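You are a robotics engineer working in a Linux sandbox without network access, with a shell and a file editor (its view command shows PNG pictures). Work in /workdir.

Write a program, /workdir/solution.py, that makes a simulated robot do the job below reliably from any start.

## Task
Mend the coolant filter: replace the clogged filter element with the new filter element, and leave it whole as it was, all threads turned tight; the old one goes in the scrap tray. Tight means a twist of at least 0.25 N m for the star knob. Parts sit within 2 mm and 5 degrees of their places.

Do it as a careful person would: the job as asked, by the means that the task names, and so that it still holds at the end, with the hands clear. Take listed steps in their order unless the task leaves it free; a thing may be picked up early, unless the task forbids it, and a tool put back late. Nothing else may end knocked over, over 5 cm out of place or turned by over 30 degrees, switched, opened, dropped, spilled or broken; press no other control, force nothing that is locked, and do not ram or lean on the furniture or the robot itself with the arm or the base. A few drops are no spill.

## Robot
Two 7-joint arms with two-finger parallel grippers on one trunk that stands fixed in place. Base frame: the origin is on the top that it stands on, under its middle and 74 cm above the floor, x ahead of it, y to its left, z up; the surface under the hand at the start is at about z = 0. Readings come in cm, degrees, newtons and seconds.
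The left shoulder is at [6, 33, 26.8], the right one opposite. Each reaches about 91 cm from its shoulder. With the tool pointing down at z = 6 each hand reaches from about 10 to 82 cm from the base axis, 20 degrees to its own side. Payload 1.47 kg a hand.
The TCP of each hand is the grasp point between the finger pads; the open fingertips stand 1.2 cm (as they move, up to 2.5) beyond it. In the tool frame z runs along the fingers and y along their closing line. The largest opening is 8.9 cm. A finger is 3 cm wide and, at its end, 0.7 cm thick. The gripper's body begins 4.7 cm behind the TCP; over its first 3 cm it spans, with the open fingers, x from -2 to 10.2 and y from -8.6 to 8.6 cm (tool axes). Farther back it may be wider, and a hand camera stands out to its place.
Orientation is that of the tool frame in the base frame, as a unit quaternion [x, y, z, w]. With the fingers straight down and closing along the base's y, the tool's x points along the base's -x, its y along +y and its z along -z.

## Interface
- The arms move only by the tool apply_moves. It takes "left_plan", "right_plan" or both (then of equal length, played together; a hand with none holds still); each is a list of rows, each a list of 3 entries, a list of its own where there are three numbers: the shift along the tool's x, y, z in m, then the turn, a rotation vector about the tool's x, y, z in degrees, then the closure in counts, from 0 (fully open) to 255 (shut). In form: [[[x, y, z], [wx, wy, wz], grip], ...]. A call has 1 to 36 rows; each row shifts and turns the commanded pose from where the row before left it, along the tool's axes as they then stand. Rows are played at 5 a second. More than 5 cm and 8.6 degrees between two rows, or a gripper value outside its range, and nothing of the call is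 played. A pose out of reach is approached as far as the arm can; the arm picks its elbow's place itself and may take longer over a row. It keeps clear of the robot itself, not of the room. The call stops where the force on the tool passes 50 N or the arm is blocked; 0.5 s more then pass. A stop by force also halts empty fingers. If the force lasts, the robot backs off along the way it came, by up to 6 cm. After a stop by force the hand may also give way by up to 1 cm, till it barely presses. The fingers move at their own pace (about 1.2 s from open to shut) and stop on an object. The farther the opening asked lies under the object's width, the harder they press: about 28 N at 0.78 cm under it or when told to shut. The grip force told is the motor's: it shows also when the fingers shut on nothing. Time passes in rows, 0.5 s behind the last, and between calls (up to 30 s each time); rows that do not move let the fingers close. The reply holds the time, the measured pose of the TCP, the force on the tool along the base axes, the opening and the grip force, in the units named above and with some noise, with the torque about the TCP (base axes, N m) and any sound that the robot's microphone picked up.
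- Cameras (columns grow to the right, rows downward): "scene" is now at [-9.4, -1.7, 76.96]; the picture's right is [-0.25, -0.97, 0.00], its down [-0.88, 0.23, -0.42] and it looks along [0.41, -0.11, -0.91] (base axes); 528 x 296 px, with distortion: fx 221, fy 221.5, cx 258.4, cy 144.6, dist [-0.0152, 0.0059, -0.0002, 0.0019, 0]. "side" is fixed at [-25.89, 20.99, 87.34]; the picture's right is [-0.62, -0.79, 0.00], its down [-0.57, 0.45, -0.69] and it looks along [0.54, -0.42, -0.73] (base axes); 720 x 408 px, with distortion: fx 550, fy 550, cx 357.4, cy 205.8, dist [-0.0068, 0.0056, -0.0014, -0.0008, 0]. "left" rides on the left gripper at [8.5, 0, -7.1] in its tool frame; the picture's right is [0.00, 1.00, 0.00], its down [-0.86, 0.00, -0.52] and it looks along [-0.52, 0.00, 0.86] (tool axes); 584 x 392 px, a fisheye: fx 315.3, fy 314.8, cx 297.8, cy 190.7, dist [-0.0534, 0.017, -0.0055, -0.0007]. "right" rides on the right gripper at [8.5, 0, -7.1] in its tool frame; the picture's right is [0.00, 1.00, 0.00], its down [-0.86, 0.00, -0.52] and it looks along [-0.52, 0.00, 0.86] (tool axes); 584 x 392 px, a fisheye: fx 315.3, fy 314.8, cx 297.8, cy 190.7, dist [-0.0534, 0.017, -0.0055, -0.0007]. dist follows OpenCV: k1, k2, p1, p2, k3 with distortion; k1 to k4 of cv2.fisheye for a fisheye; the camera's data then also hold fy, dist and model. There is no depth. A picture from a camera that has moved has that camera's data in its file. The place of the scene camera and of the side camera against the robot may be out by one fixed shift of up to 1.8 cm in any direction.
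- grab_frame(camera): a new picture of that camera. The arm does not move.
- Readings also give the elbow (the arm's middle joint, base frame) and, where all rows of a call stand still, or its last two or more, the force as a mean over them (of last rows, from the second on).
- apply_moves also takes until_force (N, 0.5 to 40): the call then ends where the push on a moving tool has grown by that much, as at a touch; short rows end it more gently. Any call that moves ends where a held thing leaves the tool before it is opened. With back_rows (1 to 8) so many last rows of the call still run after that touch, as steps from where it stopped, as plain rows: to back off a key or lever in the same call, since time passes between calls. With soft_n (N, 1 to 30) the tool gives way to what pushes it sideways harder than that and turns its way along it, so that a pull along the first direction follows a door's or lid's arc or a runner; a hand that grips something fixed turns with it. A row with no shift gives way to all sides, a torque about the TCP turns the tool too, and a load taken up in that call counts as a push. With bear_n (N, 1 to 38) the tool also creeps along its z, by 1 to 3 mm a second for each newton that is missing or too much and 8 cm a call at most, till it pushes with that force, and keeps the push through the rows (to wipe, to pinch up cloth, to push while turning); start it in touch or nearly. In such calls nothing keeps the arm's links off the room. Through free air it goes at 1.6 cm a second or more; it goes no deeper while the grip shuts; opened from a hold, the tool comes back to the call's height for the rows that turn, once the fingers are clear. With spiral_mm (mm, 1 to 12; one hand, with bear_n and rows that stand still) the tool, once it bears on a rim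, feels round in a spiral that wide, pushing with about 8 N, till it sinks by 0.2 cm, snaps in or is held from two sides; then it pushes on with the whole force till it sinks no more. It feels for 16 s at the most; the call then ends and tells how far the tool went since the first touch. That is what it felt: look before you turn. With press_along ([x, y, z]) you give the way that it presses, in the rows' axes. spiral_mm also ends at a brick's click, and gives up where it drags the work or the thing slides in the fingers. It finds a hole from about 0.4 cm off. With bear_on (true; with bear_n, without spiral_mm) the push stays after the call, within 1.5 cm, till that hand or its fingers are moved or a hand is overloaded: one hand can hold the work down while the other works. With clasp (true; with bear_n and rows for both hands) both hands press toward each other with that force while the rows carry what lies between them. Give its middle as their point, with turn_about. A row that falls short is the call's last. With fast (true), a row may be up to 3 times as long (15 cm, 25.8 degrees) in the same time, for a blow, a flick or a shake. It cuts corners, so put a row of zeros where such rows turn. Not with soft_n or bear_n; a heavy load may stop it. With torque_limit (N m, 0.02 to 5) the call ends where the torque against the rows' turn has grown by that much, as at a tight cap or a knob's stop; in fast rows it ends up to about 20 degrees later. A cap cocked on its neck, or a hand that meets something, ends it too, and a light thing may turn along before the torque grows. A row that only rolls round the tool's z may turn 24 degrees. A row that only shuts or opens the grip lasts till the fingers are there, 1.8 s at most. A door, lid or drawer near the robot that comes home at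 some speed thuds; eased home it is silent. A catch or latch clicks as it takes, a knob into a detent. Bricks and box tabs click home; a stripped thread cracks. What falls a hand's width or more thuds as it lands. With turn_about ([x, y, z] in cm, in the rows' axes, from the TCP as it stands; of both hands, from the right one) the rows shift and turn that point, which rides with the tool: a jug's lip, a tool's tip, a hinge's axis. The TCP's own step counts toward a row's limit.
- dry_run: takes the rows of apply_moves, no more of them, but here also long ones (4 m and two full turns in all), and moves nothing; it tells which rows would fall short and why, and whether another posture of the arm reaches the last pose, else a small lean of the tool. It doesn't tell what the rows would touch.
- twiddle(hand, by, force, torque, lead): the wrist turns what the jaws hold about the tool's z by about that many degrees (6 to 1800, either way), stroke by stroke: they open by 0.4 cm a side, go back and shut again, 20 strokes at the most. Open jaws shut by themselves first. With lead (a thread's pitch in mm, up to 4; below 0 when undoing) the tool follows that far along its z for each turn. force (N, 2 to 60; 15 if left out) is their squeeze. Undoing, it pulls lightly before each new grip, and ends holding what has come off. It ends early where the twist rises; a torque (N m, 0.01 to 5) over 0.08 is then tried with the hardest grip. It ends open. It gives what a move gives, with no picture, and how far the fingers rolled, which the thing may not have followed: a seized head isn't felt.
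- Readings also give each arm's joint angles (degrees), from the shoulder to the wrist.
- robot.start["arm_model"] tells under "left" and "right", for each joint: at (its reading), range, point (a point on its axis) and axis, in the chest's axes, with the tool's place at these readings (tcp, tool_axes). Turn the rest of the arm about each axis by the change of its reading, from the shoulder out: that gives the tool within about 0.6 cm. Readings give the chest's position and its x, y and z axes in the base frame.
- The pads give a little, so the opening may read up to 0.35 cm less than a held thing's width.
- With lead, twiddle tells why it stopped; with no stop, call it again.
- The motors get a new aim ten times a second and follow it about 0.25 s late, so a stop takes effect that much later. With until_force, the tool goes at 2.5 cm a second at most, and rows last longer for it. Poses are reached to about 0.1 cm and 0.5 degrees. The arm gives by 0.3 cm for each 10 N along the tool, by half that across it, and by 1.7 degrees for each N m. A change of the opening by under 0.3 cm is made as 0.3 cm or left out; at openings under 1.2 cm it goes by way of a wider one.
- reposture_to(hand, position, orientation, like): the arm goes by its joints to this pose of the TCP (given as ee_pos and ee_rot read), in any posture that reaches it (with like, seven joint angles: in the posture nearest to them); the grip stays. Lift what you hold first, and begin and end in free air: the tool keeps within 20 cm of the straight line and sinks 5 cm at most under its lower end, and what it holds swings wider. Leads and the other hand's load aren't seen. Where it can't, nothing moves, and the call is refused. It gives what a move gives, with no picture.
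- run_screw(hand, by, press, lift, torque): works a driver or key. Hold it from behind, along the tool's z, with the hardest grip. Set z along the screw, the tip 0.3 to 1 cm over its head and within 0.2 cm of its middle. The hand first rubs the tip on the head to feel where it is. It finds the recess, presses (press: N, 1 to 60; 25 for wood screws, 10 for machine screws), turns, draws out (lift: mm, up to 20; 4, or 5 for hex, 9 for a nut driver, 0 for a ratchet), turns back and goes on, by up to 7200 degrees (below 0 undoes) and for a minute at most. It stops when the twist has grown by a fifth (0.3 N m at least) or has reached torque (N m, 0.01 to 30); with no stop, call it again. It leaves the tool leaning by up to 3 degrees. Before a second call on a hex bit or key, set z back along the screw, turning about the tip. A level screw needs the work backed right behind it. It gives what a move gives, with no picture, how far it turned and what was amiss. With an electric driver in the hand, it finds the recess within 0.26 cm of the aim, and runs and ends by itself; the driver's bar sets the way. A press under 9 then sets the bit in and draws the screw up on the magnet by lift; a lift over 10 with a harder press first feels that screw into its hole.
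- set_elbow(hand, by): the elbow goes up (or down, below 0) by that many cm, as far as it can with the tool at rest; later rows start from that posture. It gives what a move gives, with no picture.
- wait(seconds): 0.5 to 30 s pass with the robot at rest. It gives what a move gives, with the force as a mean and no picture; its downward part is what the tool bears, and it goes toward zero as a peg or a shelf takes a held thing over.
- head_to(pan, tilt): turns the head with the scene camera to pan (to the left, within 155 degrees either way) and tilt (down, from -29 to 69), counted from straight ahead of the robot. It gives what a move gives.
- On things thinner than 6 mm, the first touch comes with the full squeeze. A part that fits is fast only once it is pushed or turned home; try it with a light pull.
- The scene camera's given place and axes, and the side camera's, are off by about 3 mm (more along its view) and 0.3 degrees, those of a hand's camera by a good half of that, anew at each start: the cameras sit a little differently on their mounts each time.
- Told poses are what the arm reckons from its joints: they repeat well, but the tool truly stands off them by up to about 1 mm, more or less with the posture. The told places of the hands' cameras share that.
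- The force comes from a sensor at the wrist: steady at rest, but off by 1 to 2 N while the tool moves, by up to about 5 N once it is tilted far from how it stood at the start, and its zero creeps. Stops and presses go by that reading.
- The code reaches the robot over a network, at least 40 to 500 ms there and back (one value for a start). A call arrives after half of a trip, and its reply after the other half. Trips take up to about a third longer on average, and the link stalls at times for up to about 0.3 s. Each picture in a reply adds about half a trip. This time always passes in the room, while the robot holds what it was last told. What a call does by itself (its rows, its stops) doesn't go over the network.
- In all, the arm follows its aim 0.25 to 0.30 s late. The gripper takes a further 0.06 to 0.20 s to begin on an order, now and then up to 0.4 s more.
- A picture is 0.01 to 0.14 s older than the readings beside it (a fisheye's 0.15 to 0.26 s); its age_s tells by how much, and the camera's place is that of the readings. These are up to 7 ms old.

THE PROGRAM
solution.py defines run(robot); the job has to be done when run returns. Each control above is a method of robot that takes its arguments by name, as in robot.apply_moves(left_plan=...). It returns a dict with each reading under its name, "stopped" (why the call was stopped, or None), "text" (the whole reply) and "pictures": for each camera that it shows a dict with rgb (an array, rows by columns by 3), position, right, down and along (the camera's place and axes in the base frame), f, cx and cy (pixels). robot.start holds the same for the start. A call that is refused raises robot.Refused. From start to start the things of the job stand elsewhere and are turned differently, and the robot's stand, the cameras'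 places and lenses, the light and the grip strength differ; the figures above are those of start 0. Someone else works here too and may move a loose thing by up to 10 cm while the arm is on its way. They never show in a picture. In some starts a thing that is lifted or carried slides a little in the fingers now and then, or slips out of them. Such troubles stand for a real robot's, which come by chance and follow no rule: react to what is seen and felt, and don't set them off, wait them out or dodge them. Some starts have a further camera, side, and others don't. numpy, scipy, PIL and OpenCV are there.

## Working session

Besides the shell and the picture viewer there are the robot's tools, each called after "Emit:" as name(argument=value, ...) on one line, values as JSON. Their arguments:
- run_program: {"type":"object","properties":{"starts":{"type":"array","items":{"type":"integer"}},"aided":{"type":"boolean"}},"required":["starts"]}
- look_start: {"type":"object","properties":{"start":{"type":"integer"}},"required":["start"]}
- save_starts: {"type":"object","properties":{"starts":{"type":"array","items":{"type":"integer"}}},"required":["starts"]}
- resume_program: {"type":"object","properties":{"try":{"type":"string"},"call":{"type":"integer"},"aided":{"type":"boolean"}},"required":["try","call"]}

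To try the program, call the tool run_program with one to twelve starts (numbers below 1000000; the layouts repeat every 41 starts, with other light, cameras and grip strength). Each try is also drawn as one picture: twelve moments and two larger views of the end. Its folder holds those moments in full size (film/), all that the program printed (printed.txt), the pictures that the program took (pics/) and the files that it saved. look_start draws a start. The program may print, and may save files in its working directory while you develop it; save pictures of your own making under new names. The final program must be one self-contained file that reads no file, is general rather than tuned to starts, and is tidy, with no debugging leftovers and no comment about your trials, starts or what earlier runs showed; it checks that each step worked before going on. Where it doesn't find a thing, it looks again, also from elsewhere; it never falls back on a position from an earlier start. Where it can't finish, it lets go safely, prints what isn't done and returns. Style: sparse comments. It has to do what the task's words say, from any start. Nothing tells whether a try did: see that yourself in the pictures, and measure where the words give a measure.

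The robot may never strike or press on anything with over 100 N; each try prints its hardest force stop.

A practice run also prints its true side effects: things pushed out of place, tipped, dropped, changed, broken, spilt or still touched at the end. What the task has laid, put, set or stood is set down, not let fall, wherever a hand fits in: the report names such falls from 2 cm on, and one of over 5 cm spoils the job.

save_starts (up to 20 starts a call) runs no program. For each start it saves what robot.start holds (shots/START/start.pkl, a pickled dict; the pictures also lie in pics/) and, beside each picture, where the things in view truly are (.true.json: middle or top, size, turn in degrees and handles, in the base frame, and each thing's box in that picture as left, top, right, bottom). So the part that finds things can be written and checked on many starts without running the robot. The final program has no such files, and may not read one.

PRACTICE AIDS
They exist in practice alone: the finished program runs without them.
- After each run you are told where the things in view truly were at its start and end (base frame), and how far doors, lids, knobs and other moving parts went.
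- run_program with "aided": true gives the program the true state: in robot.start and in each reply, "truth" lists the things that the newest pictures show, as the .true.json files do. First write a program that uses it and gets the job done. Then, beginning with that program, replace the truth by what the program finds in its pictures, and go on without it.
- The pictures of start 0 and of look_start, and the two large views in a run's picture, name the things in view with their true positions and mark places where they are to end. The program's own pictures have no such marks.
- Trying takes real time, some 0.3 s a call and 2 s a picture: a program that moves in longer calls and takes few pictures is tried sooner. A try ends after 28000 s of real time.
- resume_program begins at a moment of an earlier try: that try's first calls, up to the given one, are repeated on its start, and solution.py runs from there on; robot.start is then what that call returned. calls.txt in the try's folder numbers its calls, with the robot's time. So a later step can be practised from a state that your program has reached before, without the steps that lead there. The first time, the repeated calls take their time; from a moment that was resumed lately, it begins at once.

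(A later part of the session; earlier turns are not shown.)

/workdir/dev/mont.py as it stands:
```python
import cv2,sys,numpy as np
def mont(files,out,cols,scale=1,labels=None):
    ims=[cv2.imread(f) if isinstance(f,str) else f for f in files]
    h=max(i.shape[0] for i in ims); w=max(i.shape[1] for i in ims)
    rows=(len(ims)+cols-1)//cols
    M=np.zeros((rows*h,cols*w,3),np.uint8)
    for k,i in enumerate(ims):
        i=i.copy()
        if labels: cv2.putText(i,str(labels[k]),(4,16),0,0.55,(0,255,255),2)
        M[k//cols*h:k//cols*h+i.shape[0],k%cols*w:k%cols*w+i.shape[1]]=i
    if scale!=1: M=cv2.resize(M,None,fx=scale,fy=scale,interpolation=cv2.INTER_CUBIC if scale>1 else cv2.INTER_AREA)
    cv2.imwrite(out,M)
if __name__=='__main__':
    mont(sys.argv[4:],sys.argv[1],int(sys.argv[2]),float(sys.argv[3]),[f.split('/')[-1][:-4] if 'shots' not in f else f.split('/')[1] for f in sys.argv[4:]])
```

View /workdir/v/a.png

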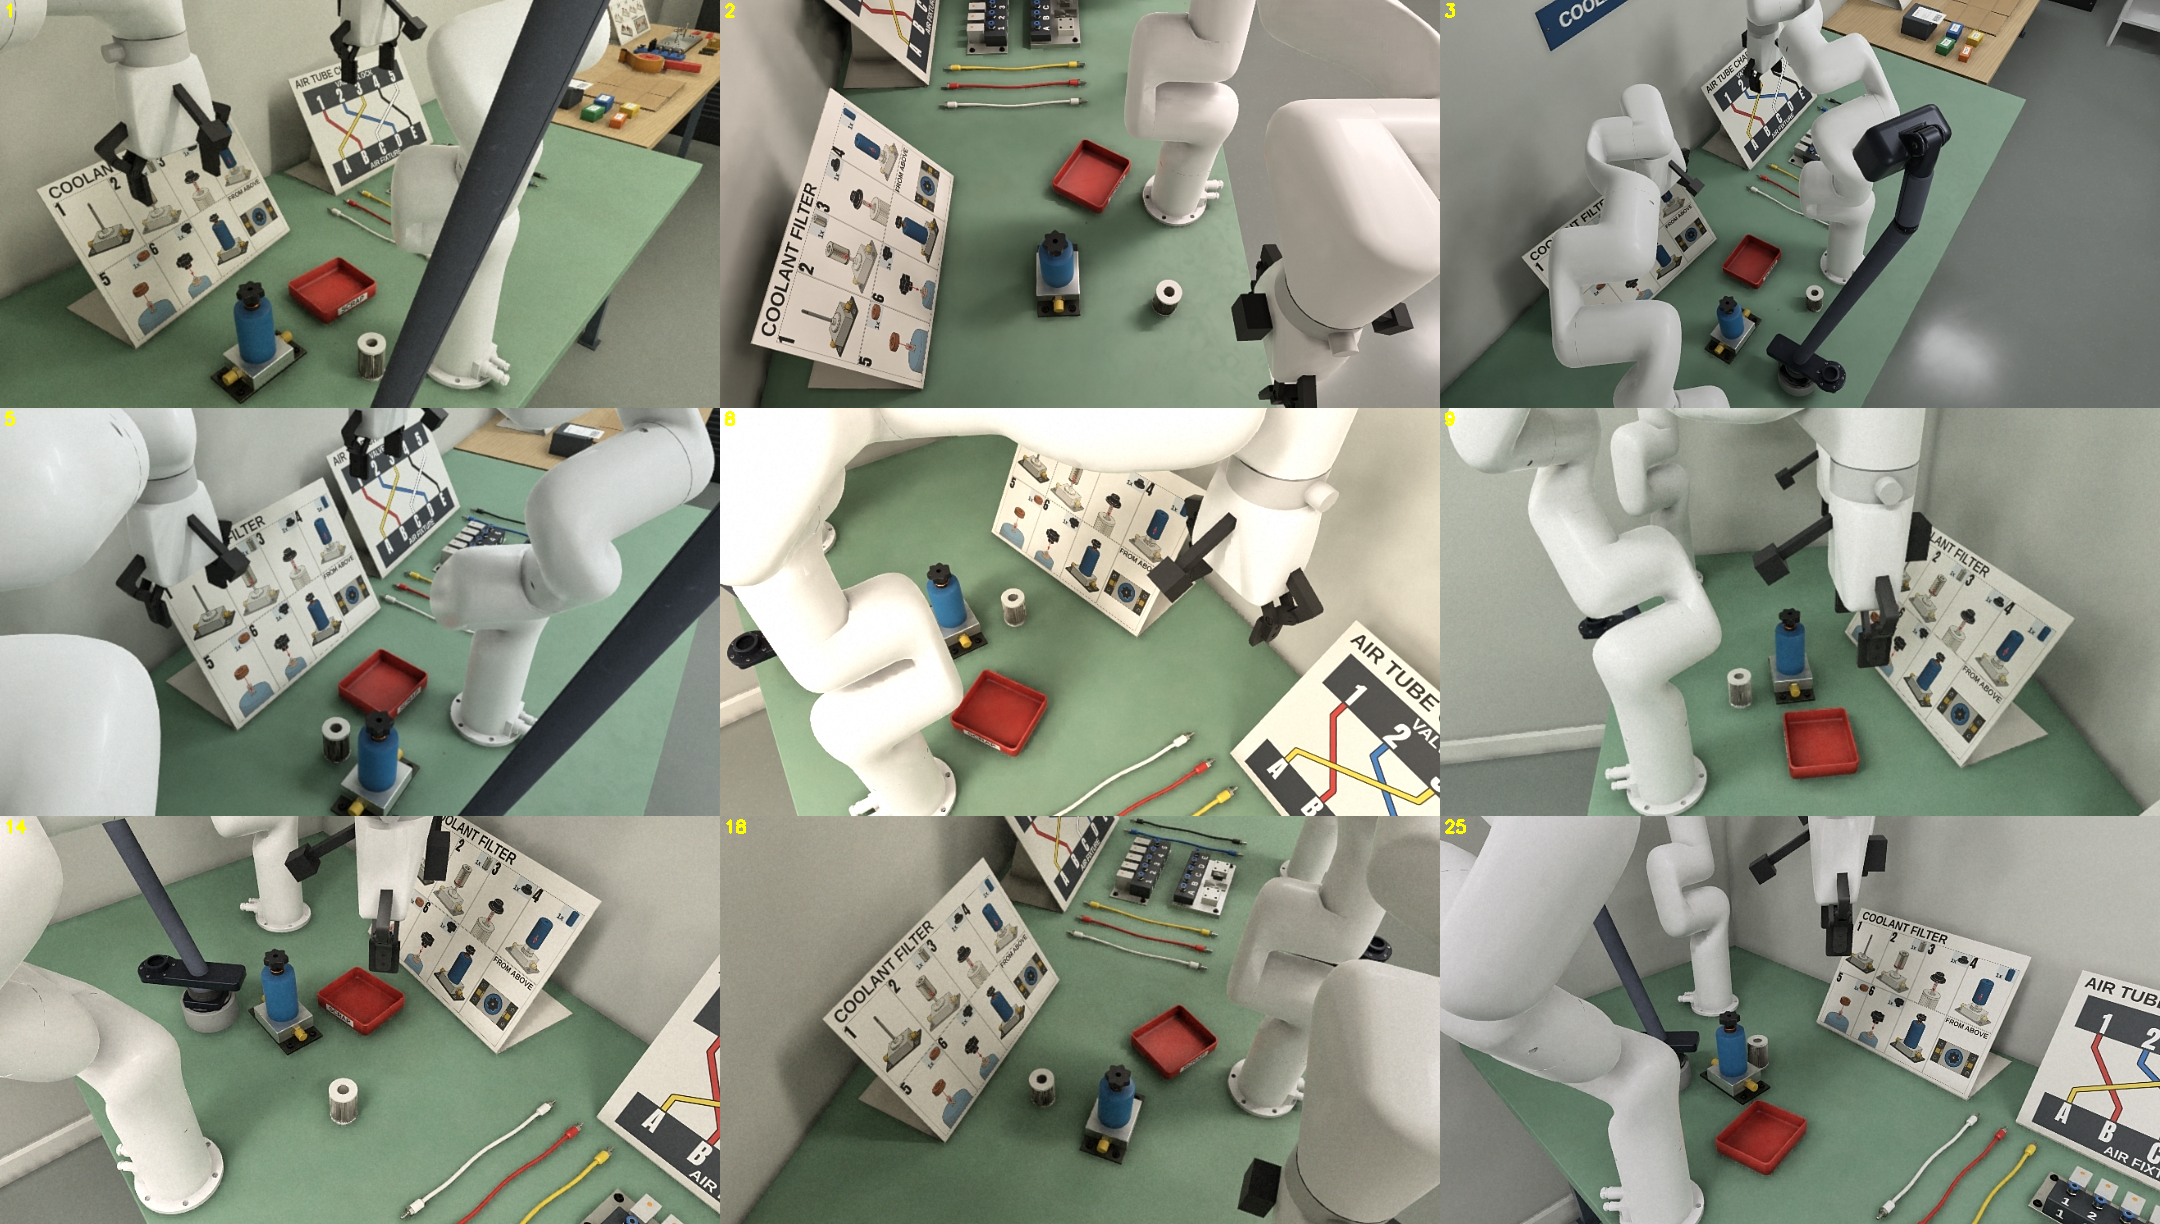

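View /workdir/v/b.png

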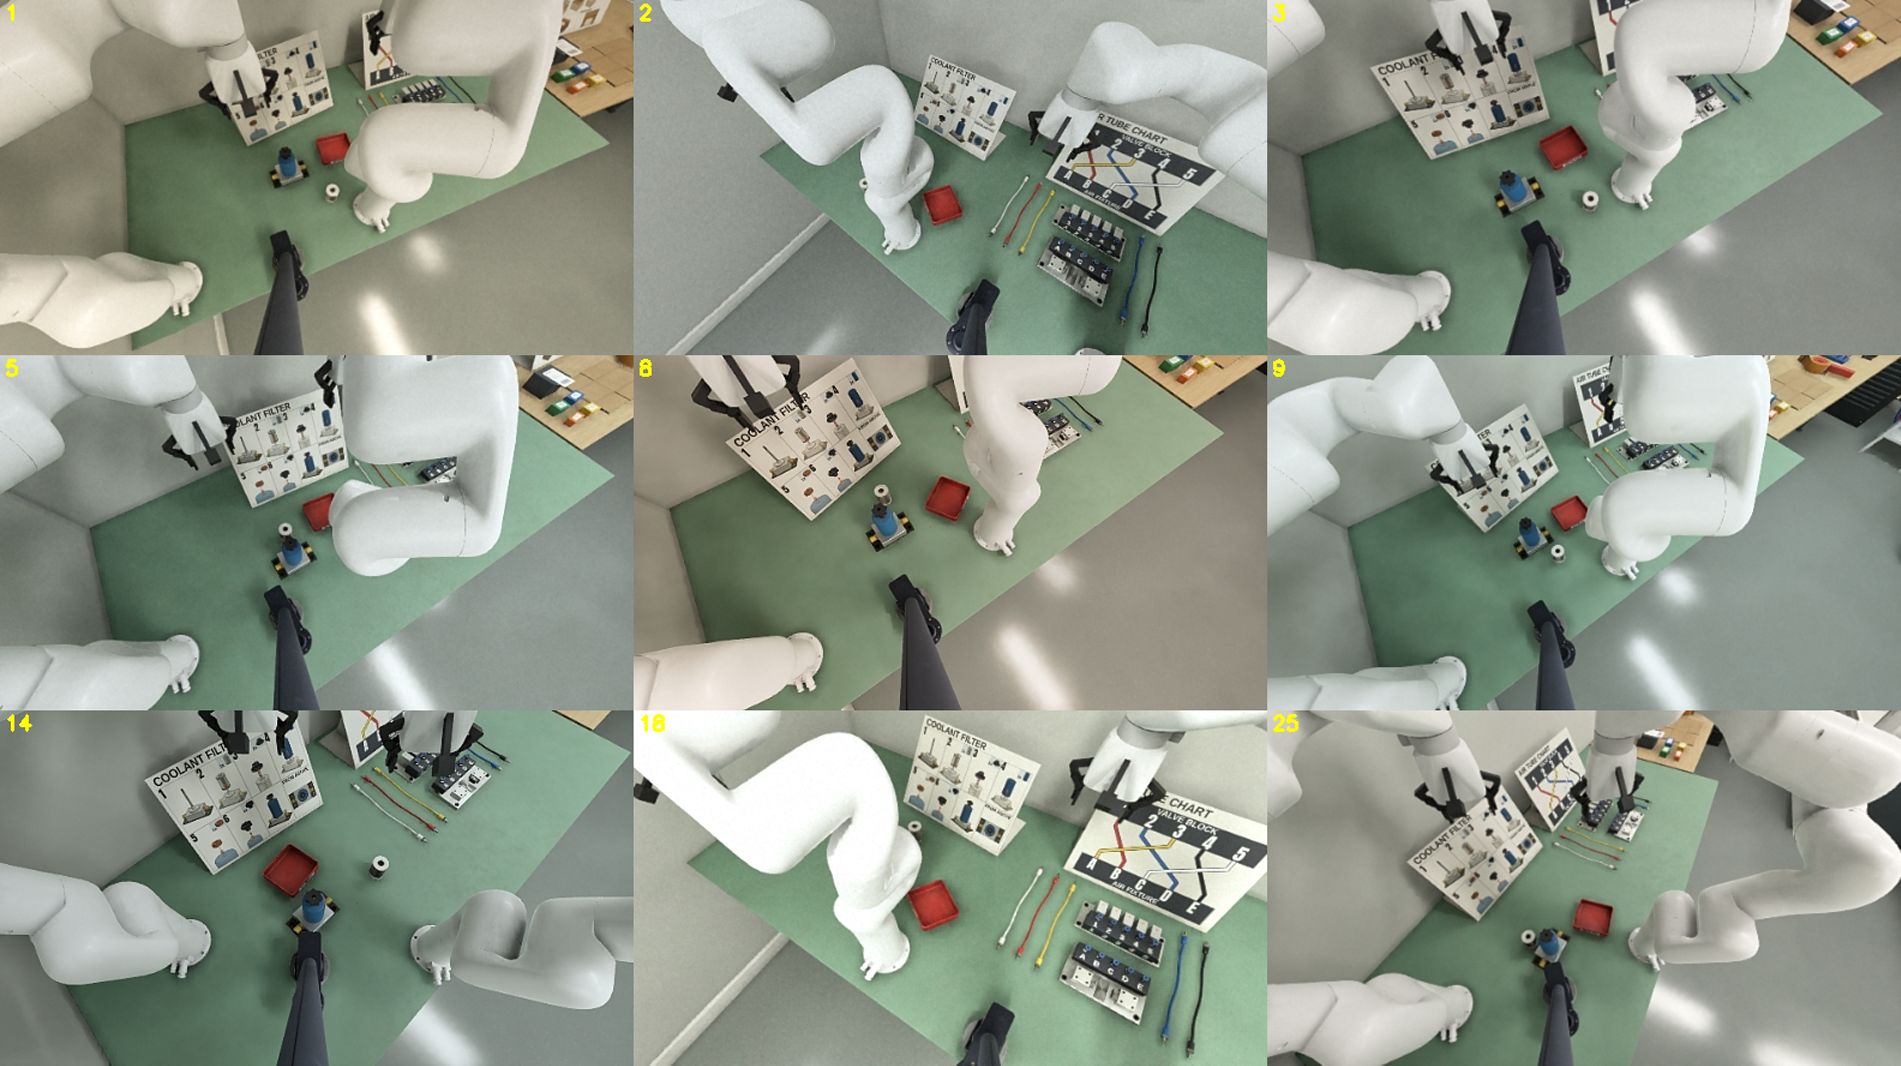

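View /workdir/v/c.png

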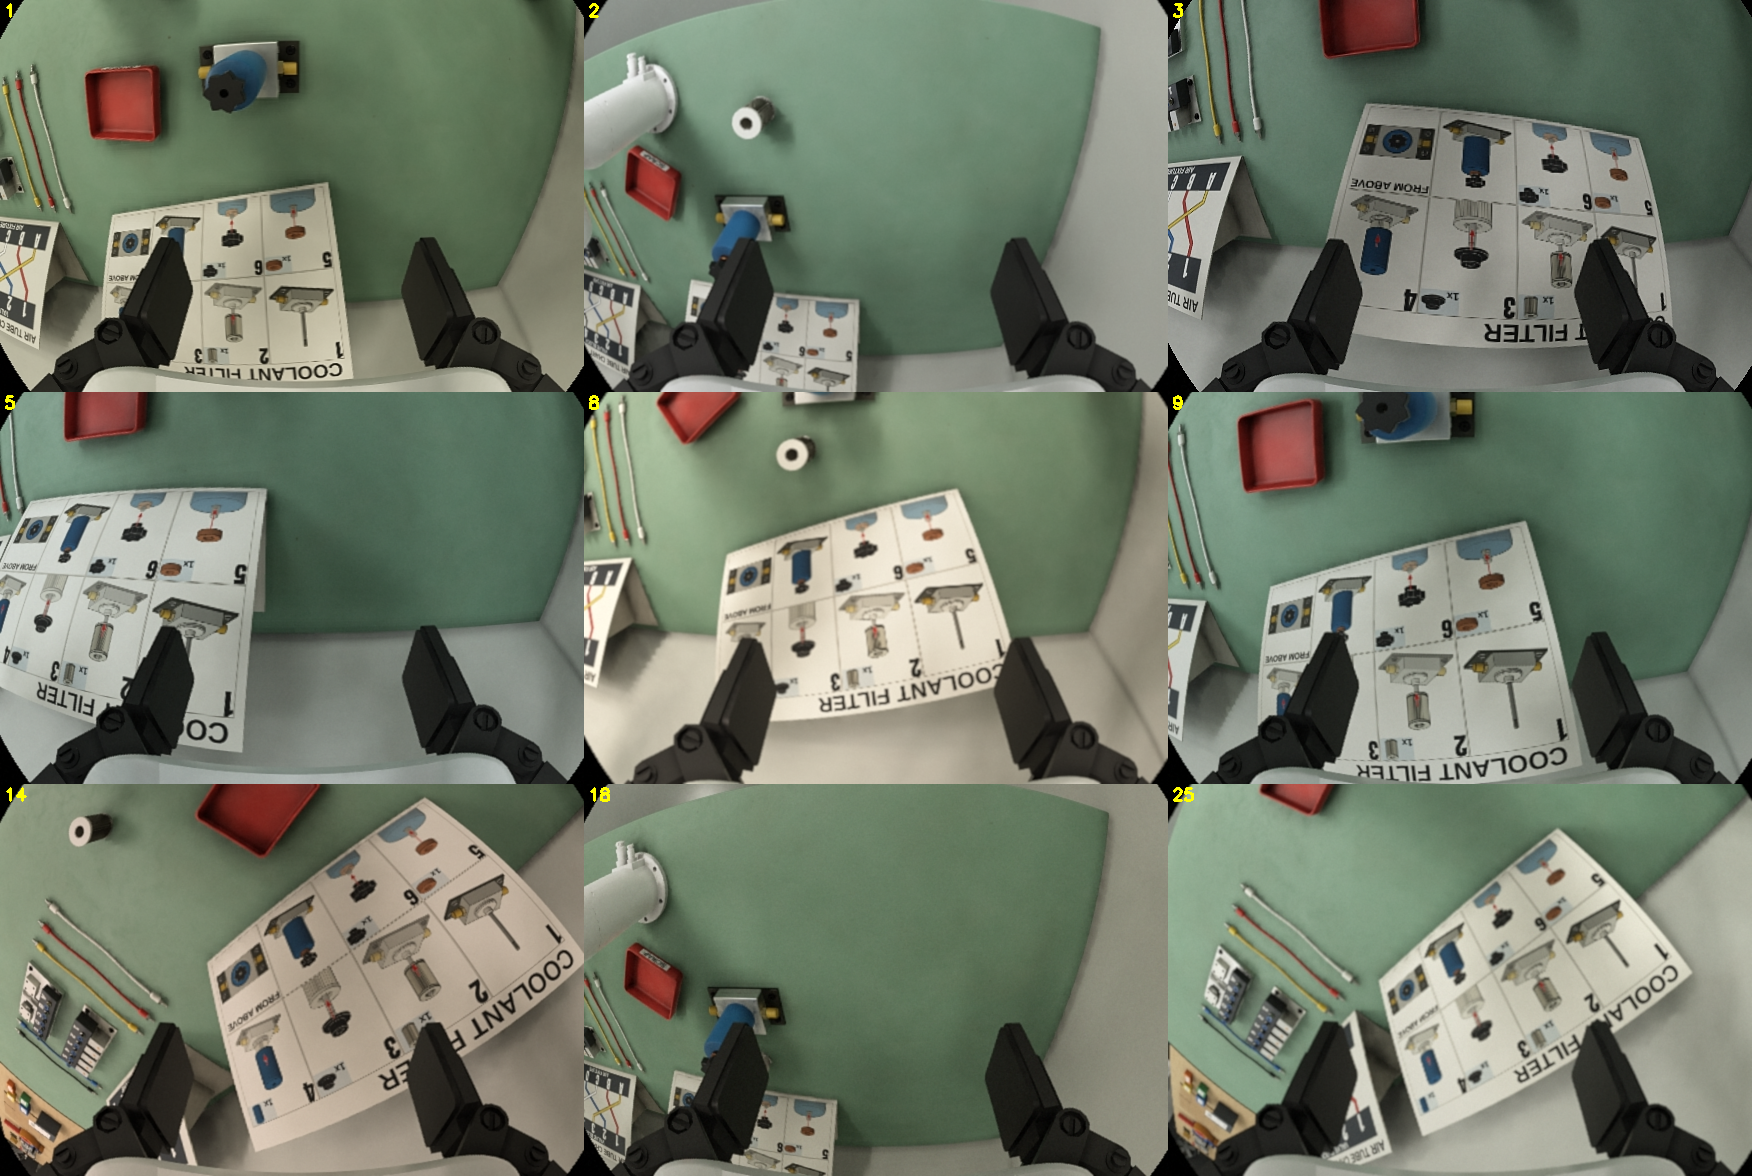

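```bash
cd /workdir; python3 dev/mont.py v/c.png 4 0.8 shots/{4,6,7,11,12,13,15,16,19,21,22,23,24,26,27,28,33,35,36,37}/pics/000_left.png; python3 -c "
import cv2
a=cv2.imread('shots/3/pics/000_left.png')[90:350,140:520][::-1,::-1]
cv2.imwrite('v/a.png',cv2.resize(a,None,fx=4,fy=4,interpolation=cv2.INTER_CUBIC))"
```

```text
(no output)
```

View /workdir/v/a.png

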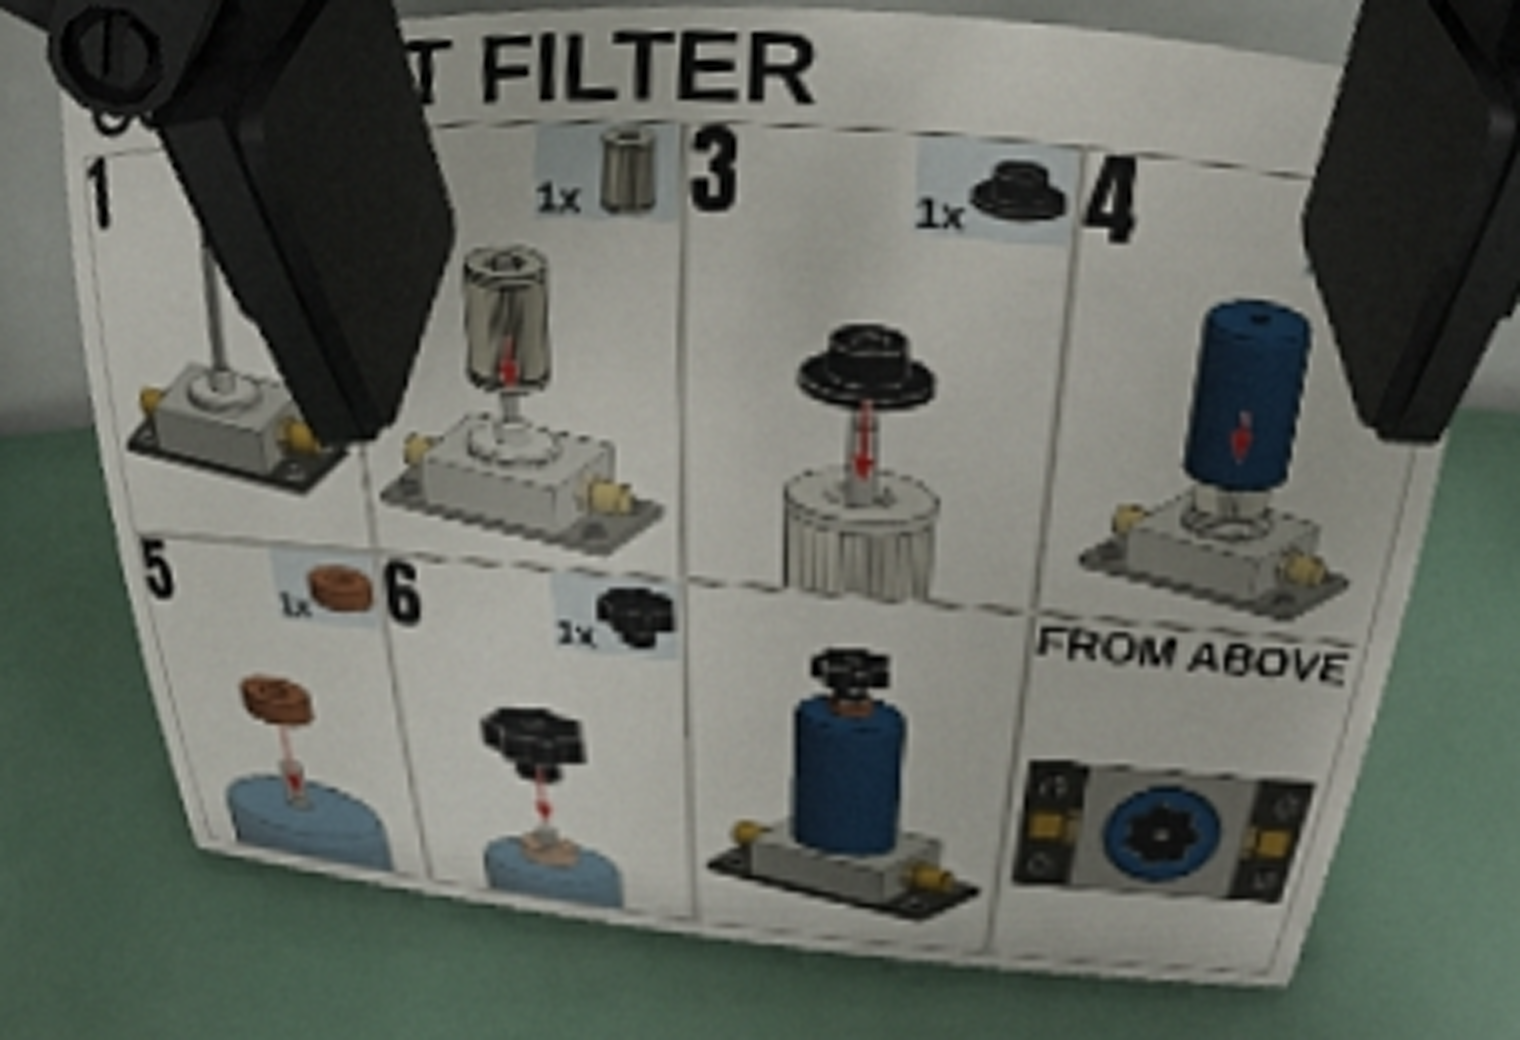

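```bash
cd /workdir; cat > dev/base.py <<'E'
import time, json, pickle, os
import numpy as np, cv2
from scipy.spatial.transform import Rotation as Rot

def down(yaw):
    a=np.radians(yaw); x=np.array([np.cos(a),np.sin(a),0.]); z=np.array([0,0,-1.])
    return Rot.from_matrix(np.c_[x,np.cross(z,x),z])
class H:
    def __init__(s,robot): s.r=robot; s.o=robot.start; s.g={'left':0,'right':0}
    def pose(s,h): return np.array(s.o[h+'_ee_pos']),Rot.from_quat(s.o[h+'_ee_rot'])
    def rows(s,h,pts,step=4.,turn=8.):
        p,R=s.pose(h); rows=[]
        for q,Q in pts:
            q=np.array(q,float); Q=R if Q is None else Q
            w=(R.inv()*Q).as_rotvec(degrees=True)
            n=max(1,int(np.ceil(max(np.linalg.norm(q-p)/step,np.linalg.norm(w)/turn))))
            d=(q-p)/n
            for i in range(n):
                rows.append([(R.inv().apply(d)/100).tolist(),(w/n).tolist(),s.g[h]])
                R=R*Rot.from_rotvec(w/n,degrees=True)
            p=q
        return rows
    def call(s,name,**k):
        t=time.time()
        o=getattr(s.r,name)(**k)
        if name!='dry_run' and 'time' in o: s.o=o
        print('>>',name,{a:(b if 'plan' not in a else len(b)) for a,b in k.items()},'real %.1f'%(time.time()-t),'pics',list(o.get('pictures',{})),'stopped',o.get('stopped'))
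        return o
    def go(s,h,*pts,step=4.,**k):
        rows=s.rows(h,pts,step)
        while rows:
            o=s.call('apply_moves',**{h+'_plan':rows[:36]},**k); rows=rows[36:]
            s.show(h)
            if o['stopped']: break
        return o
    def grip(s,h,g):
        s.g[h]=g
        o=s.call('apply_moves',**{h+'_plan':[[[0,0,0],[0,0,0],g]]}); s.show(h); return o
    def show(s,h):
        o=s.o
        print('   t',o['time'],o[h+'_ee_pos'],o[h+'_ee_rot'],'F',o[h+'_wrist_force'],'T',o[h+'_ft_torque'],'w',o[h+'_gripper_width'],o[h+'_grip_force'],o[h+'_joint angles'])
        extra=[l for l in o['text'].split('\n') if not l.startswith(('left_','right_','time:','chest','head pan'))]
        if extra: print('   |',' / '.join(extra))
    def truth(s,o=None):
        return {t['name']:t for t in (o or s.o).get('truth',[])}
E
cat > dev/t1.py <<'E'
def run(robot):
    h=H(robot)
    print(os.getcwd(), os.listdir('.'), [a for a in dir(robot) if a[0]!='_'])
    print(robot.start.keys())
    T=h.truth(); print(T.keys())
    c=np.array(T['star knob']['centre'])
    o=h.go('left',([c[0],c[1],30],down(180))); print(o['text']); print(o.keys())
    o=h.call('grab_frame',camera='left'); print(o['text']); print(o.keys())
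    o=h.call('dry_run',left_plan=h.rows('left',[([10,-20,30],down(90)),([10,-20,5],down(90)),([10,-26,5],down(90)),([80,-26,5],down(90))],100,180)); print(o)
    o=h.go('left',([c[0],c[1],22],down(180)))
    for y in (120,60,0):
        o=h.go('left',([c[0],c[1],22],down(y)))
    for g in (0,50,100,150,200,230,255,0):
        h.grip('left',g)
    o=h.call('wait',seconds=0.5); print(o['text'])
    o=h.call('head_to',pan=0,tilt=60); print(o['text'])
E
cat dev/base.py dev/t1.py > solution.py
```

```text
(no output)
```

Emit:
run_program(starts=[1], aided=true)

```text
start 1: the program ran to its end; ended at 20 s after 17 calls; force stops 0; side effects: none; picture: runs/003_start1/film.png
truly, at the start (base frame, cm): new filter element middle [15.2, -21.6, 3.2], turned -31.0 degrees; filter bowl middle [29.5, -10.5, 8.1], turned -90.0 degrees; sealing collar middle [29.5, -10.5, 13.2], turned -90.0 degrees; star knob middle [29.5, -10.5, 14.8], turned -90.0 degrees; filter scrap top [32.8, -31.0, 0.4], turned -97.0 degrees; white air tube middle [38.5, -52.3, 0.4]; scrap tray middle [32.8, -31.0, 1.5], turned -97.0 degrees; white plug middle [24.1, -52.5, 0.6], turned -90.0 degrees; red air tube middle [38.5, -57.8, 0.4]; leaflet middle [60.8, -18.1, 13.3], turned -80.0 degrees; red plug middle [24.1, -58.0, 0.6], turned -90.0 degrees; white plug middle [52.9, -52.5, 0.6], turned -90.0 degrees; yellow air tube middle [38.5, -63.3, 0.4]
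truly, at the end (base frame, cm): new filter element middle [15.2, -21.6, 3.2], turned -31.0 degrees; filter bowl middle [29.5, -10.5, 8.1], turned -90.0 degrees; sealing collar middle [29.5, -10.5, 13.2], turned -90.0 degrees; star knob middle [29.5, -10.5, 14.8], turned -90.0 degrees; filter scrap top [32.8, -31.0, 0.4], turned -97.0 degrees; scrap tray middle [32.8, -31.0, 1.5], turned -97.0 degrees; leaflet middle [60.8, -18.1, 13.3], turned -80.0 degrees; white air tube middle [38.5, -52.3, 0.4]; white plug middle [24.1, -52.5, 0.6], turned -90.0 degrees; red air tube middle [38.5, -57.8, 0.4]; red plug middle [24.1, -58.0, 0.6], turned -90.0 degrees; white plug middle [52.9, -52.5, 0.6], turned -90.0 degrees; yellow air tube middle [38.5, -63.3, 0.4]
y_moves {'left_plan': 1} real 1.0 pics [] stopped None
   t 14.2 [29.56, -10.53, 21.99] [0.799, 0.602, 0.0, -0.002] F [0.2, 0.0, 0.1] T [0.0, 0.04, 0.0] w 0.79 0.2 [8.4, 98.5, 127.0, 104.7, -89.1, 127.9, -175.4]
   | left joints allow a turn about the tool's z of: [0.0, -350.0]
>> apply_moves {'left_plan': 1} real 1.2 pics [] stopped None
   t 15.4 [29.56, -10.53, 21.99] [0.799, 0.602, 0.0, -0.002] F [0.2, -0.2, -0.1] T [0.03, 0.03, 0.0] w 0.0 23.4 [8.4, 98.5, 127.0, 104.7, -89.1, 127.9, -175.4]
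   | left joints allow a turn about the tool's z of: [0.0, -350.0]
>> apply_moves {'left_plan': 1} real 1.5 pics [] stopped None
   t 17.6 [29.56, -10.53, 21.97] [0.799, 0.602, 0.0, -0.002] F [0.3, -0.1, 0.1] T [0.02, 0.05, 0.0] w 8.88 0.0 [8.4, 98.5, 127.0, 104.7, -89.1, 127.9, -175.4]
   | left joints allow a turn about the tool's z of: [0.0, -350.0]
>> wait {'seconds': 0.5} real 1.4 pics [] stopped None
time: 18.6
left_ee_pos: [29.56, -10.53, 21.97]
left_ee_rot: [0.799, 0.602, 0.0, -0.002]
left_wrist_force: [0.2, -0.1, -0.1]
left_mean force: [0.21, -0.09, 0.02]
left_ft_torque: [0.02, 0.02, 0.0]
left_gripper_width: 8.88
left_grip_force: 0.0
left_joint angles: [8.4, 98.5, 127.0, 104.7, -89.1, 127.9, -175.4]
left_elbow: [34.5, 24.5, 25.6]
right_ee_pos: [35.53, -44.18, 40.04]
right_ee_rot: [0.0, 1.0, 0.0, 0.0]
right_wrist_force: [-0.1, 0.1, -0.4]
right_mean force: [-0.03, -0.04, -0.22]
right_ft_torque: [-0.02, -0.01, 0.0]
right_gripper_width: 8.88
right_grip_force: 0.0
right_joint angles: [-55.6, -33.0, 22.9, 115.5, 12.3, 95.2, 145.1]
right_elbow: [0.99, -22.0, 53.99]
chest position: [-0.03, 0.0, 26.8]
chest axes: [[1.0, 0.0, 0.0], [0.0, 1.0, 0.0], [0.0, 0.0, 1.0]]
head pan, tilt: [-21.6, 63.1]
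>> head_to {'pan': 0, 'tilt': 60} real 0.9 pics [] stopped None
time: 19.9
left_ee_pos: [29.56, -10.53, 21.97]
left_ee_rot: [0.799, 0.602, 0.0, -0.002]
left_wrist_force: [0.1, -0.1, 0.0]
left_ft_torque: [0.02, 0.01, 0.0]
left_gripper_width: 8.88
left_grip_force: 0.1
left_joint angles: [8.4, 98.5, 127.0, 104.7, -89.1, 127.9, -175.4]
left_elbow: [34.5, 24.5, 25.6]
right_ee_pos: [35.53, -44.18, 40.04]
right_ee_rot: [0.0, 1.0, 0.0, 0.0]
right_wrist_force: [0.0, -0.1, -0.2]
right_ft_torque: [0.01, -0.01, 0.0]
right_gripper_width: 8.88
right_grip_force: 0.1
right_joint angles: [-55.6, -33.0, 22.9, 115.5, 12.3, 95.2, 145.1]
right_elbow: [0.99, -22.0, 53.99]
chest position: [-0.03, 0.0, 26.8]
chest axes: [[1.0, 0.0, 0.0], [0.0, 1.0, 0.0], [0.0, 0.0, 1.0]]
head pan, tilt: [0.0, 60.0]
```

```bash
cd /workdir; ls -R runs/003_start1 | head -50; head -c 9000 runs/003_start1/printed.txt; cat runs/003_start1/calls.txt | cut -c1-200
```

```text
runs/003_start1:
calls.txt
film
film.png
pics
printed.txt
solution.py

runs/003_start1/film:
00_0s.png
01_0s.png
02_7s.png
03_7s.png
04_7s.png
05_12s.png
06_12s.png
07_18s.png
08_18s.png
09_18s.png
10_20s.png
11_20s.png

runs/003_start1/pics:
000_left.json
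000_left.png
000_right.json
000_right.png
000_scene.json
000_scene.png
000_side.json
000_side.png
002_left.json
002_left.png
/workdir/runs/003_start1 ['.link', 'solution.py', 'printed.txt', 'pics'] ['Refused', 'start']
dict_keys(['stopped', 'text', 'time', 'left_ee_pos', 'left_ee_rot', 'left_wrist_force', 'left_ft_torque', 'left_gripper_width', 'left_grip_force', 'left_joint angles', 'left_elbow', 'right_ee_pos', 'right_ee_rot', 'right_wrist_force', 'right_ft_torque', 'right_gripper_width', 'right_grip_force', 'right_joint angles', 'right_elbow', 'chest position', 'chest axes', 'head pan, tilt', 'truth', 'pictures', 'arm_model'])
dict_keys(['new filter element', 'filter bowl', 'sealing collar', 'star knob', 'filter scrap', 'white air tube', 'scrap tray', 'white plug', 'red air tube', 'leaflet', 'red plug', 'yellow air tube'])
>> apply_moves {'left_plan': 3} real 1.3 pics [] stopped None
   t 1.2 [29.47, -10.52, 29.98] [0.0, 1.0, -0.001, 0.0] F [-0.1, 0.1, 0.0] T [-0.03, -0.03, 0.0] w 8.88 0.2 [49.2, 3.0, 12.8, 101.7, -0.7, 75.3, -117.9]
   | left joints allow a turn about the tool's z of: [50.0, -290.0]
time: 1.2
left_ee_pos: [29.47, -10.52, 29.98]
left_ee_rot: [0.0, 1.0, -0.001, 0.0]
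left_wrist_force: [-0.1, 0.1, 0.0]
left_ft_torque: [-0.03, -0.03, 0.0]
left_gripper_width: 8.88
left_grip_force: 0.2
left_joint angles: [49.2, 3.0, 12.8, 101.7, -0.7, 75.3, -117.9]
left_elbow: [9.49, 27.2, 55.81]
right_ee_pos: [35.53, -44.19, 40.04]
right_ee_rot: [0.0, 1.0, -0.001, 0.0]
right_wrist_force: [-0.2, 0.0, -0.3]
right_ft_torque: [-0.01, -0.03, 0.0]
right_gripper_width: 8.88
right_grip_force: 0.0
right_joint angles: [-55.6, -33.0, 22.9, 115.5, 12.3, 95.2, 145.1]
right_elbow: [0.99, -22.0, 53.99]
left joints allow a turn about the tool's z of: [50.0, -290.0]
chest position: [-0.03, 0.0, 26.8]
chest axes: [[1.0, 0.0, 0.0], [0.0, 1.0, 0.0], [0.0, 0.0, 1.0]]
head pan, tilt: [-21.6, 63.1]
dict_keys(['stopped', 'text', 'time', 'left_ee_pos', 'left_ee_rot', 'left_wrist_force', 'left_ft_torque', 'left_gripper_width', 'left_grip_force', 'left_joint angles', 'left_elbow', 'right_ee_pos', 'right_ee_rot', 'right_wrist_force', 'right_ft_torque', 'right_gripper_width', 'right_grip_force', 'right_joint angles', 'right_elbow', "left joints allow a turn about the tool's z of", 'chest position', 'chest axes', 'head pan, tilt', 'truth', 'pictures'])
>> grab_frame {'camera': 'left'} real 2.0 pics ['left'] stopped None
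taken
dict_keys(['stopped', 'text', 'taken', 'truth', 'pictures'])
>> dry_run {'left_plan': 4} real 1.6 pics [] stopped None
{'stopped': None, 'text': 'left hand would fall short: row 1, 2, 3, 4 (row 1: the arm would meet the other arm; short by 10.6 cm and 44.0 degrees; no clear posture reaches the last pose from here)', 'left hand would fall short': 'row 1, 2, 3, 4 (row 1: the arm would meet the other arm; short by 10.6 cm and 44.0 degrees; no clear posture reaches the last pose from here)', 'truth': [{'name': 'new filter element', 'centre': [15.2, -21.6, 3.2], 'size': [4.4, 4.4, 6.4], 'yaw': -31.0, 'tilt': 0, 'foot_top_z': [0.0, 6.4]}, {'name': 'filter bowl', 'centre': [29.5, -10.5, 8.1], 'size': [5.8, 5.8, 9.4], 'yaw': -90.0, 'tilt': 0, 'foot_top_z': [3.4, 12.8]}, {'name': 'sealing collar', 'centre': [29.5, -10.5, 13.2], 'size': [2.4, 2.4, 0.8], 'yaw': -90.0, 'tilt': 0, 'foot_top_z': [12.8, 13.6]}, {'name': 'star knob', 'centre': [29.5, -10.5, 14.8], 'size': [3.9, 3.8, 2.5], 'yaw': -90.0, 'tilt': 0, 'foot_top_z': [13.6, 16.1]}, {'name': 'filter scrap', 'top': [32.8, -31.0, 0.4], 'size': [12.3, 10.8], 'yaw': -97.0}, {'name': 'scrap tray', 'centre': [32.8, -31.0, 1.5], 'size': [13.0, 11.5, 3.0], 'yaw': -97.0, 'tilt': 0, 'foot_top_z': [0.0, 3.0]}, {'name': 'leaflet', 'centre': [60.8, -18.1, 13.3], 'size': [42.0, 19.3, 26.5], 'yaw': -80.0, 'tilt': 0, 'foot_top_z': [0.0, 26.5]}, {'name': 'white air tube', 'centre': [38.5, -52.3, 0.4], 'corners': [[26.0, -52.5, 0.6], [51.0, -52.5, 0.6], [51.0, -52.5, 0.6], [26.0, -52.5, 0.6]], 'top_z': 0.6}, {'name': 'white plug', 'centre': [24.1, -52.5, 0.6], 'size': [1.4, 1.2, 4.0], 'yaw': -90.0, 'tilt': 90, 'foot_top_z': [0.0, 1.2]}, {'name': 'red air tube', 'centre': [38.5, -57.8, 0.4], 'corners': [[26.0, -58.0, 0.6], [51.0, -58.0, 0.6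], [51.0, -58.0, 0.6], [26.0, -58.0, 0.6]], 'top_z': 0.6}, {'name': 'red plug', 'centre': [24.1, -58.0, 0.6], 'size': [1.4, 1.2, 4.0], 'yaw': -90.0, 'tilt': 90, 'foot_top_z': [0.0, 1.2]}, {'name': 'white plug', 'centre': [52.9, -52.5, 0.6], 'size': [1.4, 1.2, 4.0], 'yaw': -90.0, 'tilt': 90, 'foot_top_z': [0.0, 1.2]}, {'name': 'yellow air tube', 'centre': [38.5, -63.3, 0.4], 'corners': [[26.0, -63.5, 0.6], [51.0, -63.5, 0.6], [51.0, -63.5, 0.6], [26.0, -63.5, 0.6]], 'top_z': 0.6}], 'pictures': {}}
>> apply_moves {'left_plan': 2} real 1.0 pics [] stopped None
   t 2.4 [29.58, -10.48, 22.11] [0.001, 1.0, -0.002, 0.0] F [0.0, 0.1, 0.1] T [-0.03, 0.0, 0.0] w 8.88 0.1 [48.8, 5.2, 13.2, 112.1, -1.3, 62.7, -117.6]
   | left joints allow a turn about the tool's z of: [60.0, -290.0]
>> apply_moves {'left_plan': 8} real 2.9 pics [] stopped None
   t 4.6 [29.4, -10.48, 21.93] [0.502, 0.865, 0.001, 0.001] F [-0.6, 0.0, -0.2] T [0.0, -0.08, 0.0] w 8.88 0.1 [32.1, 5.9, 30.7, 112.4, -3.5, 62.6, -175.8]
   | left joints allow a turn about the tool's z of: [0.0, -350.0]
>> apply_moves {'left_plan': 8} real 2.2 pics [] stopped None
   t 6.8 [29.68, -10.46, 22.03] [0.799, 0.602, -0.002, -0.001] F [0.0, 0.2, -0.8] T [-0.03, -0.01, 0.0] w 8.88 0.1 [8.3, 98.7, 127.2, 104.8, -89.3, 127.9, -175.5]
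   | left hand out of reach, approached as far as the arm can: row 7 (row 7: joint 7 at its end (1 is at the shoulder); short by 0.0 cm and 6.0 degrees) / left joints allow a turn about the tool's z of: [0.0, -350.0]
>> apply_moves {'left_plan': 10} real 1.3 pics [] stopped None
   t 7.5 [29.57, -10.53, 22.0] [0.799, 0.602, 0.0, -0.002] F [0.3, -0.1, 0.1] T [0.01, 0.04, 0.0] w 8.88 0.0 [8.5, 98.5, 127.0, 104.7, -89.1, 127.9, -175.4]
   | left hand out of reach, approached as far as the arm can: row 1 (row 1: joint 7 at its end (1 is at the shoulder); short by 0.0 cm and 7.0 degrees) / left joints allow a turn about the tool's z of: [0.0, -350.0]
>> apply_moves {'left_plan': 1} real 0.7 pics [] stopped None
   t 8.3 [29.56, -10.53, 22.01] [0.799, 0.602, 0.0, -0.002] F [0.3, 0.1, 0.1] T [-0.01, 0.05, 0.0] w 8.88 0.0 [8.5, 98.5, 127.0, 104.7, -89.1, 127.9, -175.4]
   | left joints allow a turn about the tool's z of: [0.0, -350.0]
>> apply_moves {'left_plan': 1} real 0.9 pics [] stopped None
   t 9.5 [29.56, -10.53, 22.01] [0.799, 0.602, 0.0, -0.002] F [0.1, -0.1, 0.0] T [0.02, 0.02, 0.0] w 7.19 0.1 [8.5, 98.5, 127.0, 104.7, -89.1, 127.9, -175.4]
   | left joints allow a turn about the tool's z of: [0.0, -350.0]
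>> apply_moves {'left_plan': 1} real 0.9 pics [] stopped None
   t 10.7 [29.56, -10.53, 22.0] [0.799, 0.602, 0.0, -0.002] F [0.2, 0.0, 0.0] T [0.0, 0.02, 0.0] w 5.41 0.0 [8.5, 98.5, 127.0, 104.7, -89.1, 127.9, -175.4]
   | left joints allow a turn about the tool's z of: [0.0, -350.0]
>> apply_moves {'left_plan': 1} real 1.0 pics [] stopped None
   t 11.8 [29.56, -10.53, 22.0] [0.799, 0.602, 0.0, -0.002] F [0.2, -0.1, -0.1] T [0.02, 0.03, 0.0] w 3.7 0.0 [8.5, 98.5, 127.0, 104.7, -89.1, 127.9, -175.4]
   | left joints allow a turn about the tool's z of: [0.0, -350.0]
>> apply_moves {'left_plan': 1} real 1.5 pics [] stopped None
   t 13.0 [29.56, -10.53, 22.0] [0.799, 0.602, 0.0, -0.002] F [0.2, -0.1, 0.1] T [0.01, 0.03, 0.0] w 1.88 0.1 [8.4, 98.5, 127.0, 104.7, -89.1, 127.9, -175.4]
   | left joints allow a turn about the tool's z of: [0.0, -350.0]
>> apply_moves {'left_plan': 1} real 1.0 pics [] stopped None
   t 14.2 [29.56, -10.53, 21.99] [0.799, 0.602, 0.0, -0.002] F [0.2, 0.0, 0.1] T [0.0, 0.04, 0.0] w 0.79 0.2 [8.4, 98.5, 127.0, 104.7, -89.1, 127.9, -175.4]
   | left joints allow a turn about the tool's z of: [0.0, -350.0]
>> apply_moves {'left_plan': 1} real 1.2 pics [] stopped None
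   t 15.4 [29.56, -10.53, 21.99] [0.799, 0.602, 0.0, -0.002] F [0.2, -0.2, -0.1] T [0.03, 0.03, 0.0] w 0.0 23.4 [8.4, 98.5, 127.0, 104.7, -89.1, 127.9, -175.4]
   | left joints allow a turn about the tool's z of: [0.0, -350.0]
>> apply_moves {'left_plan': 1} real 1.5 pics [] stopped None
   t 17.6 [29.56, -10.53, 21.97] [0.799, 0.602, 0.0, -0.002] F [0.3, -0.1, 0.1] T [0.02, 0.05, 0.0] w 8.88 0.0 [8.4, 98.5, 127.0, 104.7, -89.1, 127.9, -175.4]
   | left joints allow a turn about the tool's z of: [0.0, -350.0]
>> wait {'seconds': 0.5} real 1.4 pics [] stopped None
time: 18.6
left_ee_pos: [29.56, -10.53, 21.97]
left_ee_rot: [0.799, 0.602, 0.0, -0.002]
left_wrist_force: [0.2, -0.1, -0.1]
left_mean force: [0.21, -0.09, 0.02]
left_ft_torque: [0.02, 0.02, 0.0]
left_gripper_width: 8.88
left_grip_force: 0.0
left_joint angles: [8.4, 98.5, 127.0, 104.7, -89.1, 127.9, -175.4]
left_elbow: [34.5, 24.5, 25.6]
right_ee_pos: [35.53, -44.18, 40.04]
right_ee_rot: [0.0, 1.0, 0.0, 0.0]
right_wrist_force: [-0.1, 0.1, -0.4]
right_mean force: [-0.03, -0.04, -0.22]
right_ft_torque: [-0.02, -0.01, 0.0]
right_gripper_width: 8.88
right_grip_force: 0.0
right_joint angles: 1 1.2 s apply_moves
2 1.3 s grab_frame
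3 1.4 s dry_run
4 2.4 s apply_moves
5 4.6 s apply_moves
6 6.8 s apply_moves
7 7.5 s apply_moves
8 8.3 s apply_moves
9 9.5 s apply_moves
10 10.7 s apply_moves
11 11.8 s apply_moves
12 13.0 s apply_moves
13 14.2 s apply_moves
14 15.4 s apply_moves
15 17.6 s apply_moves
16 18.6 s wait
17 19.9 s head_to
```

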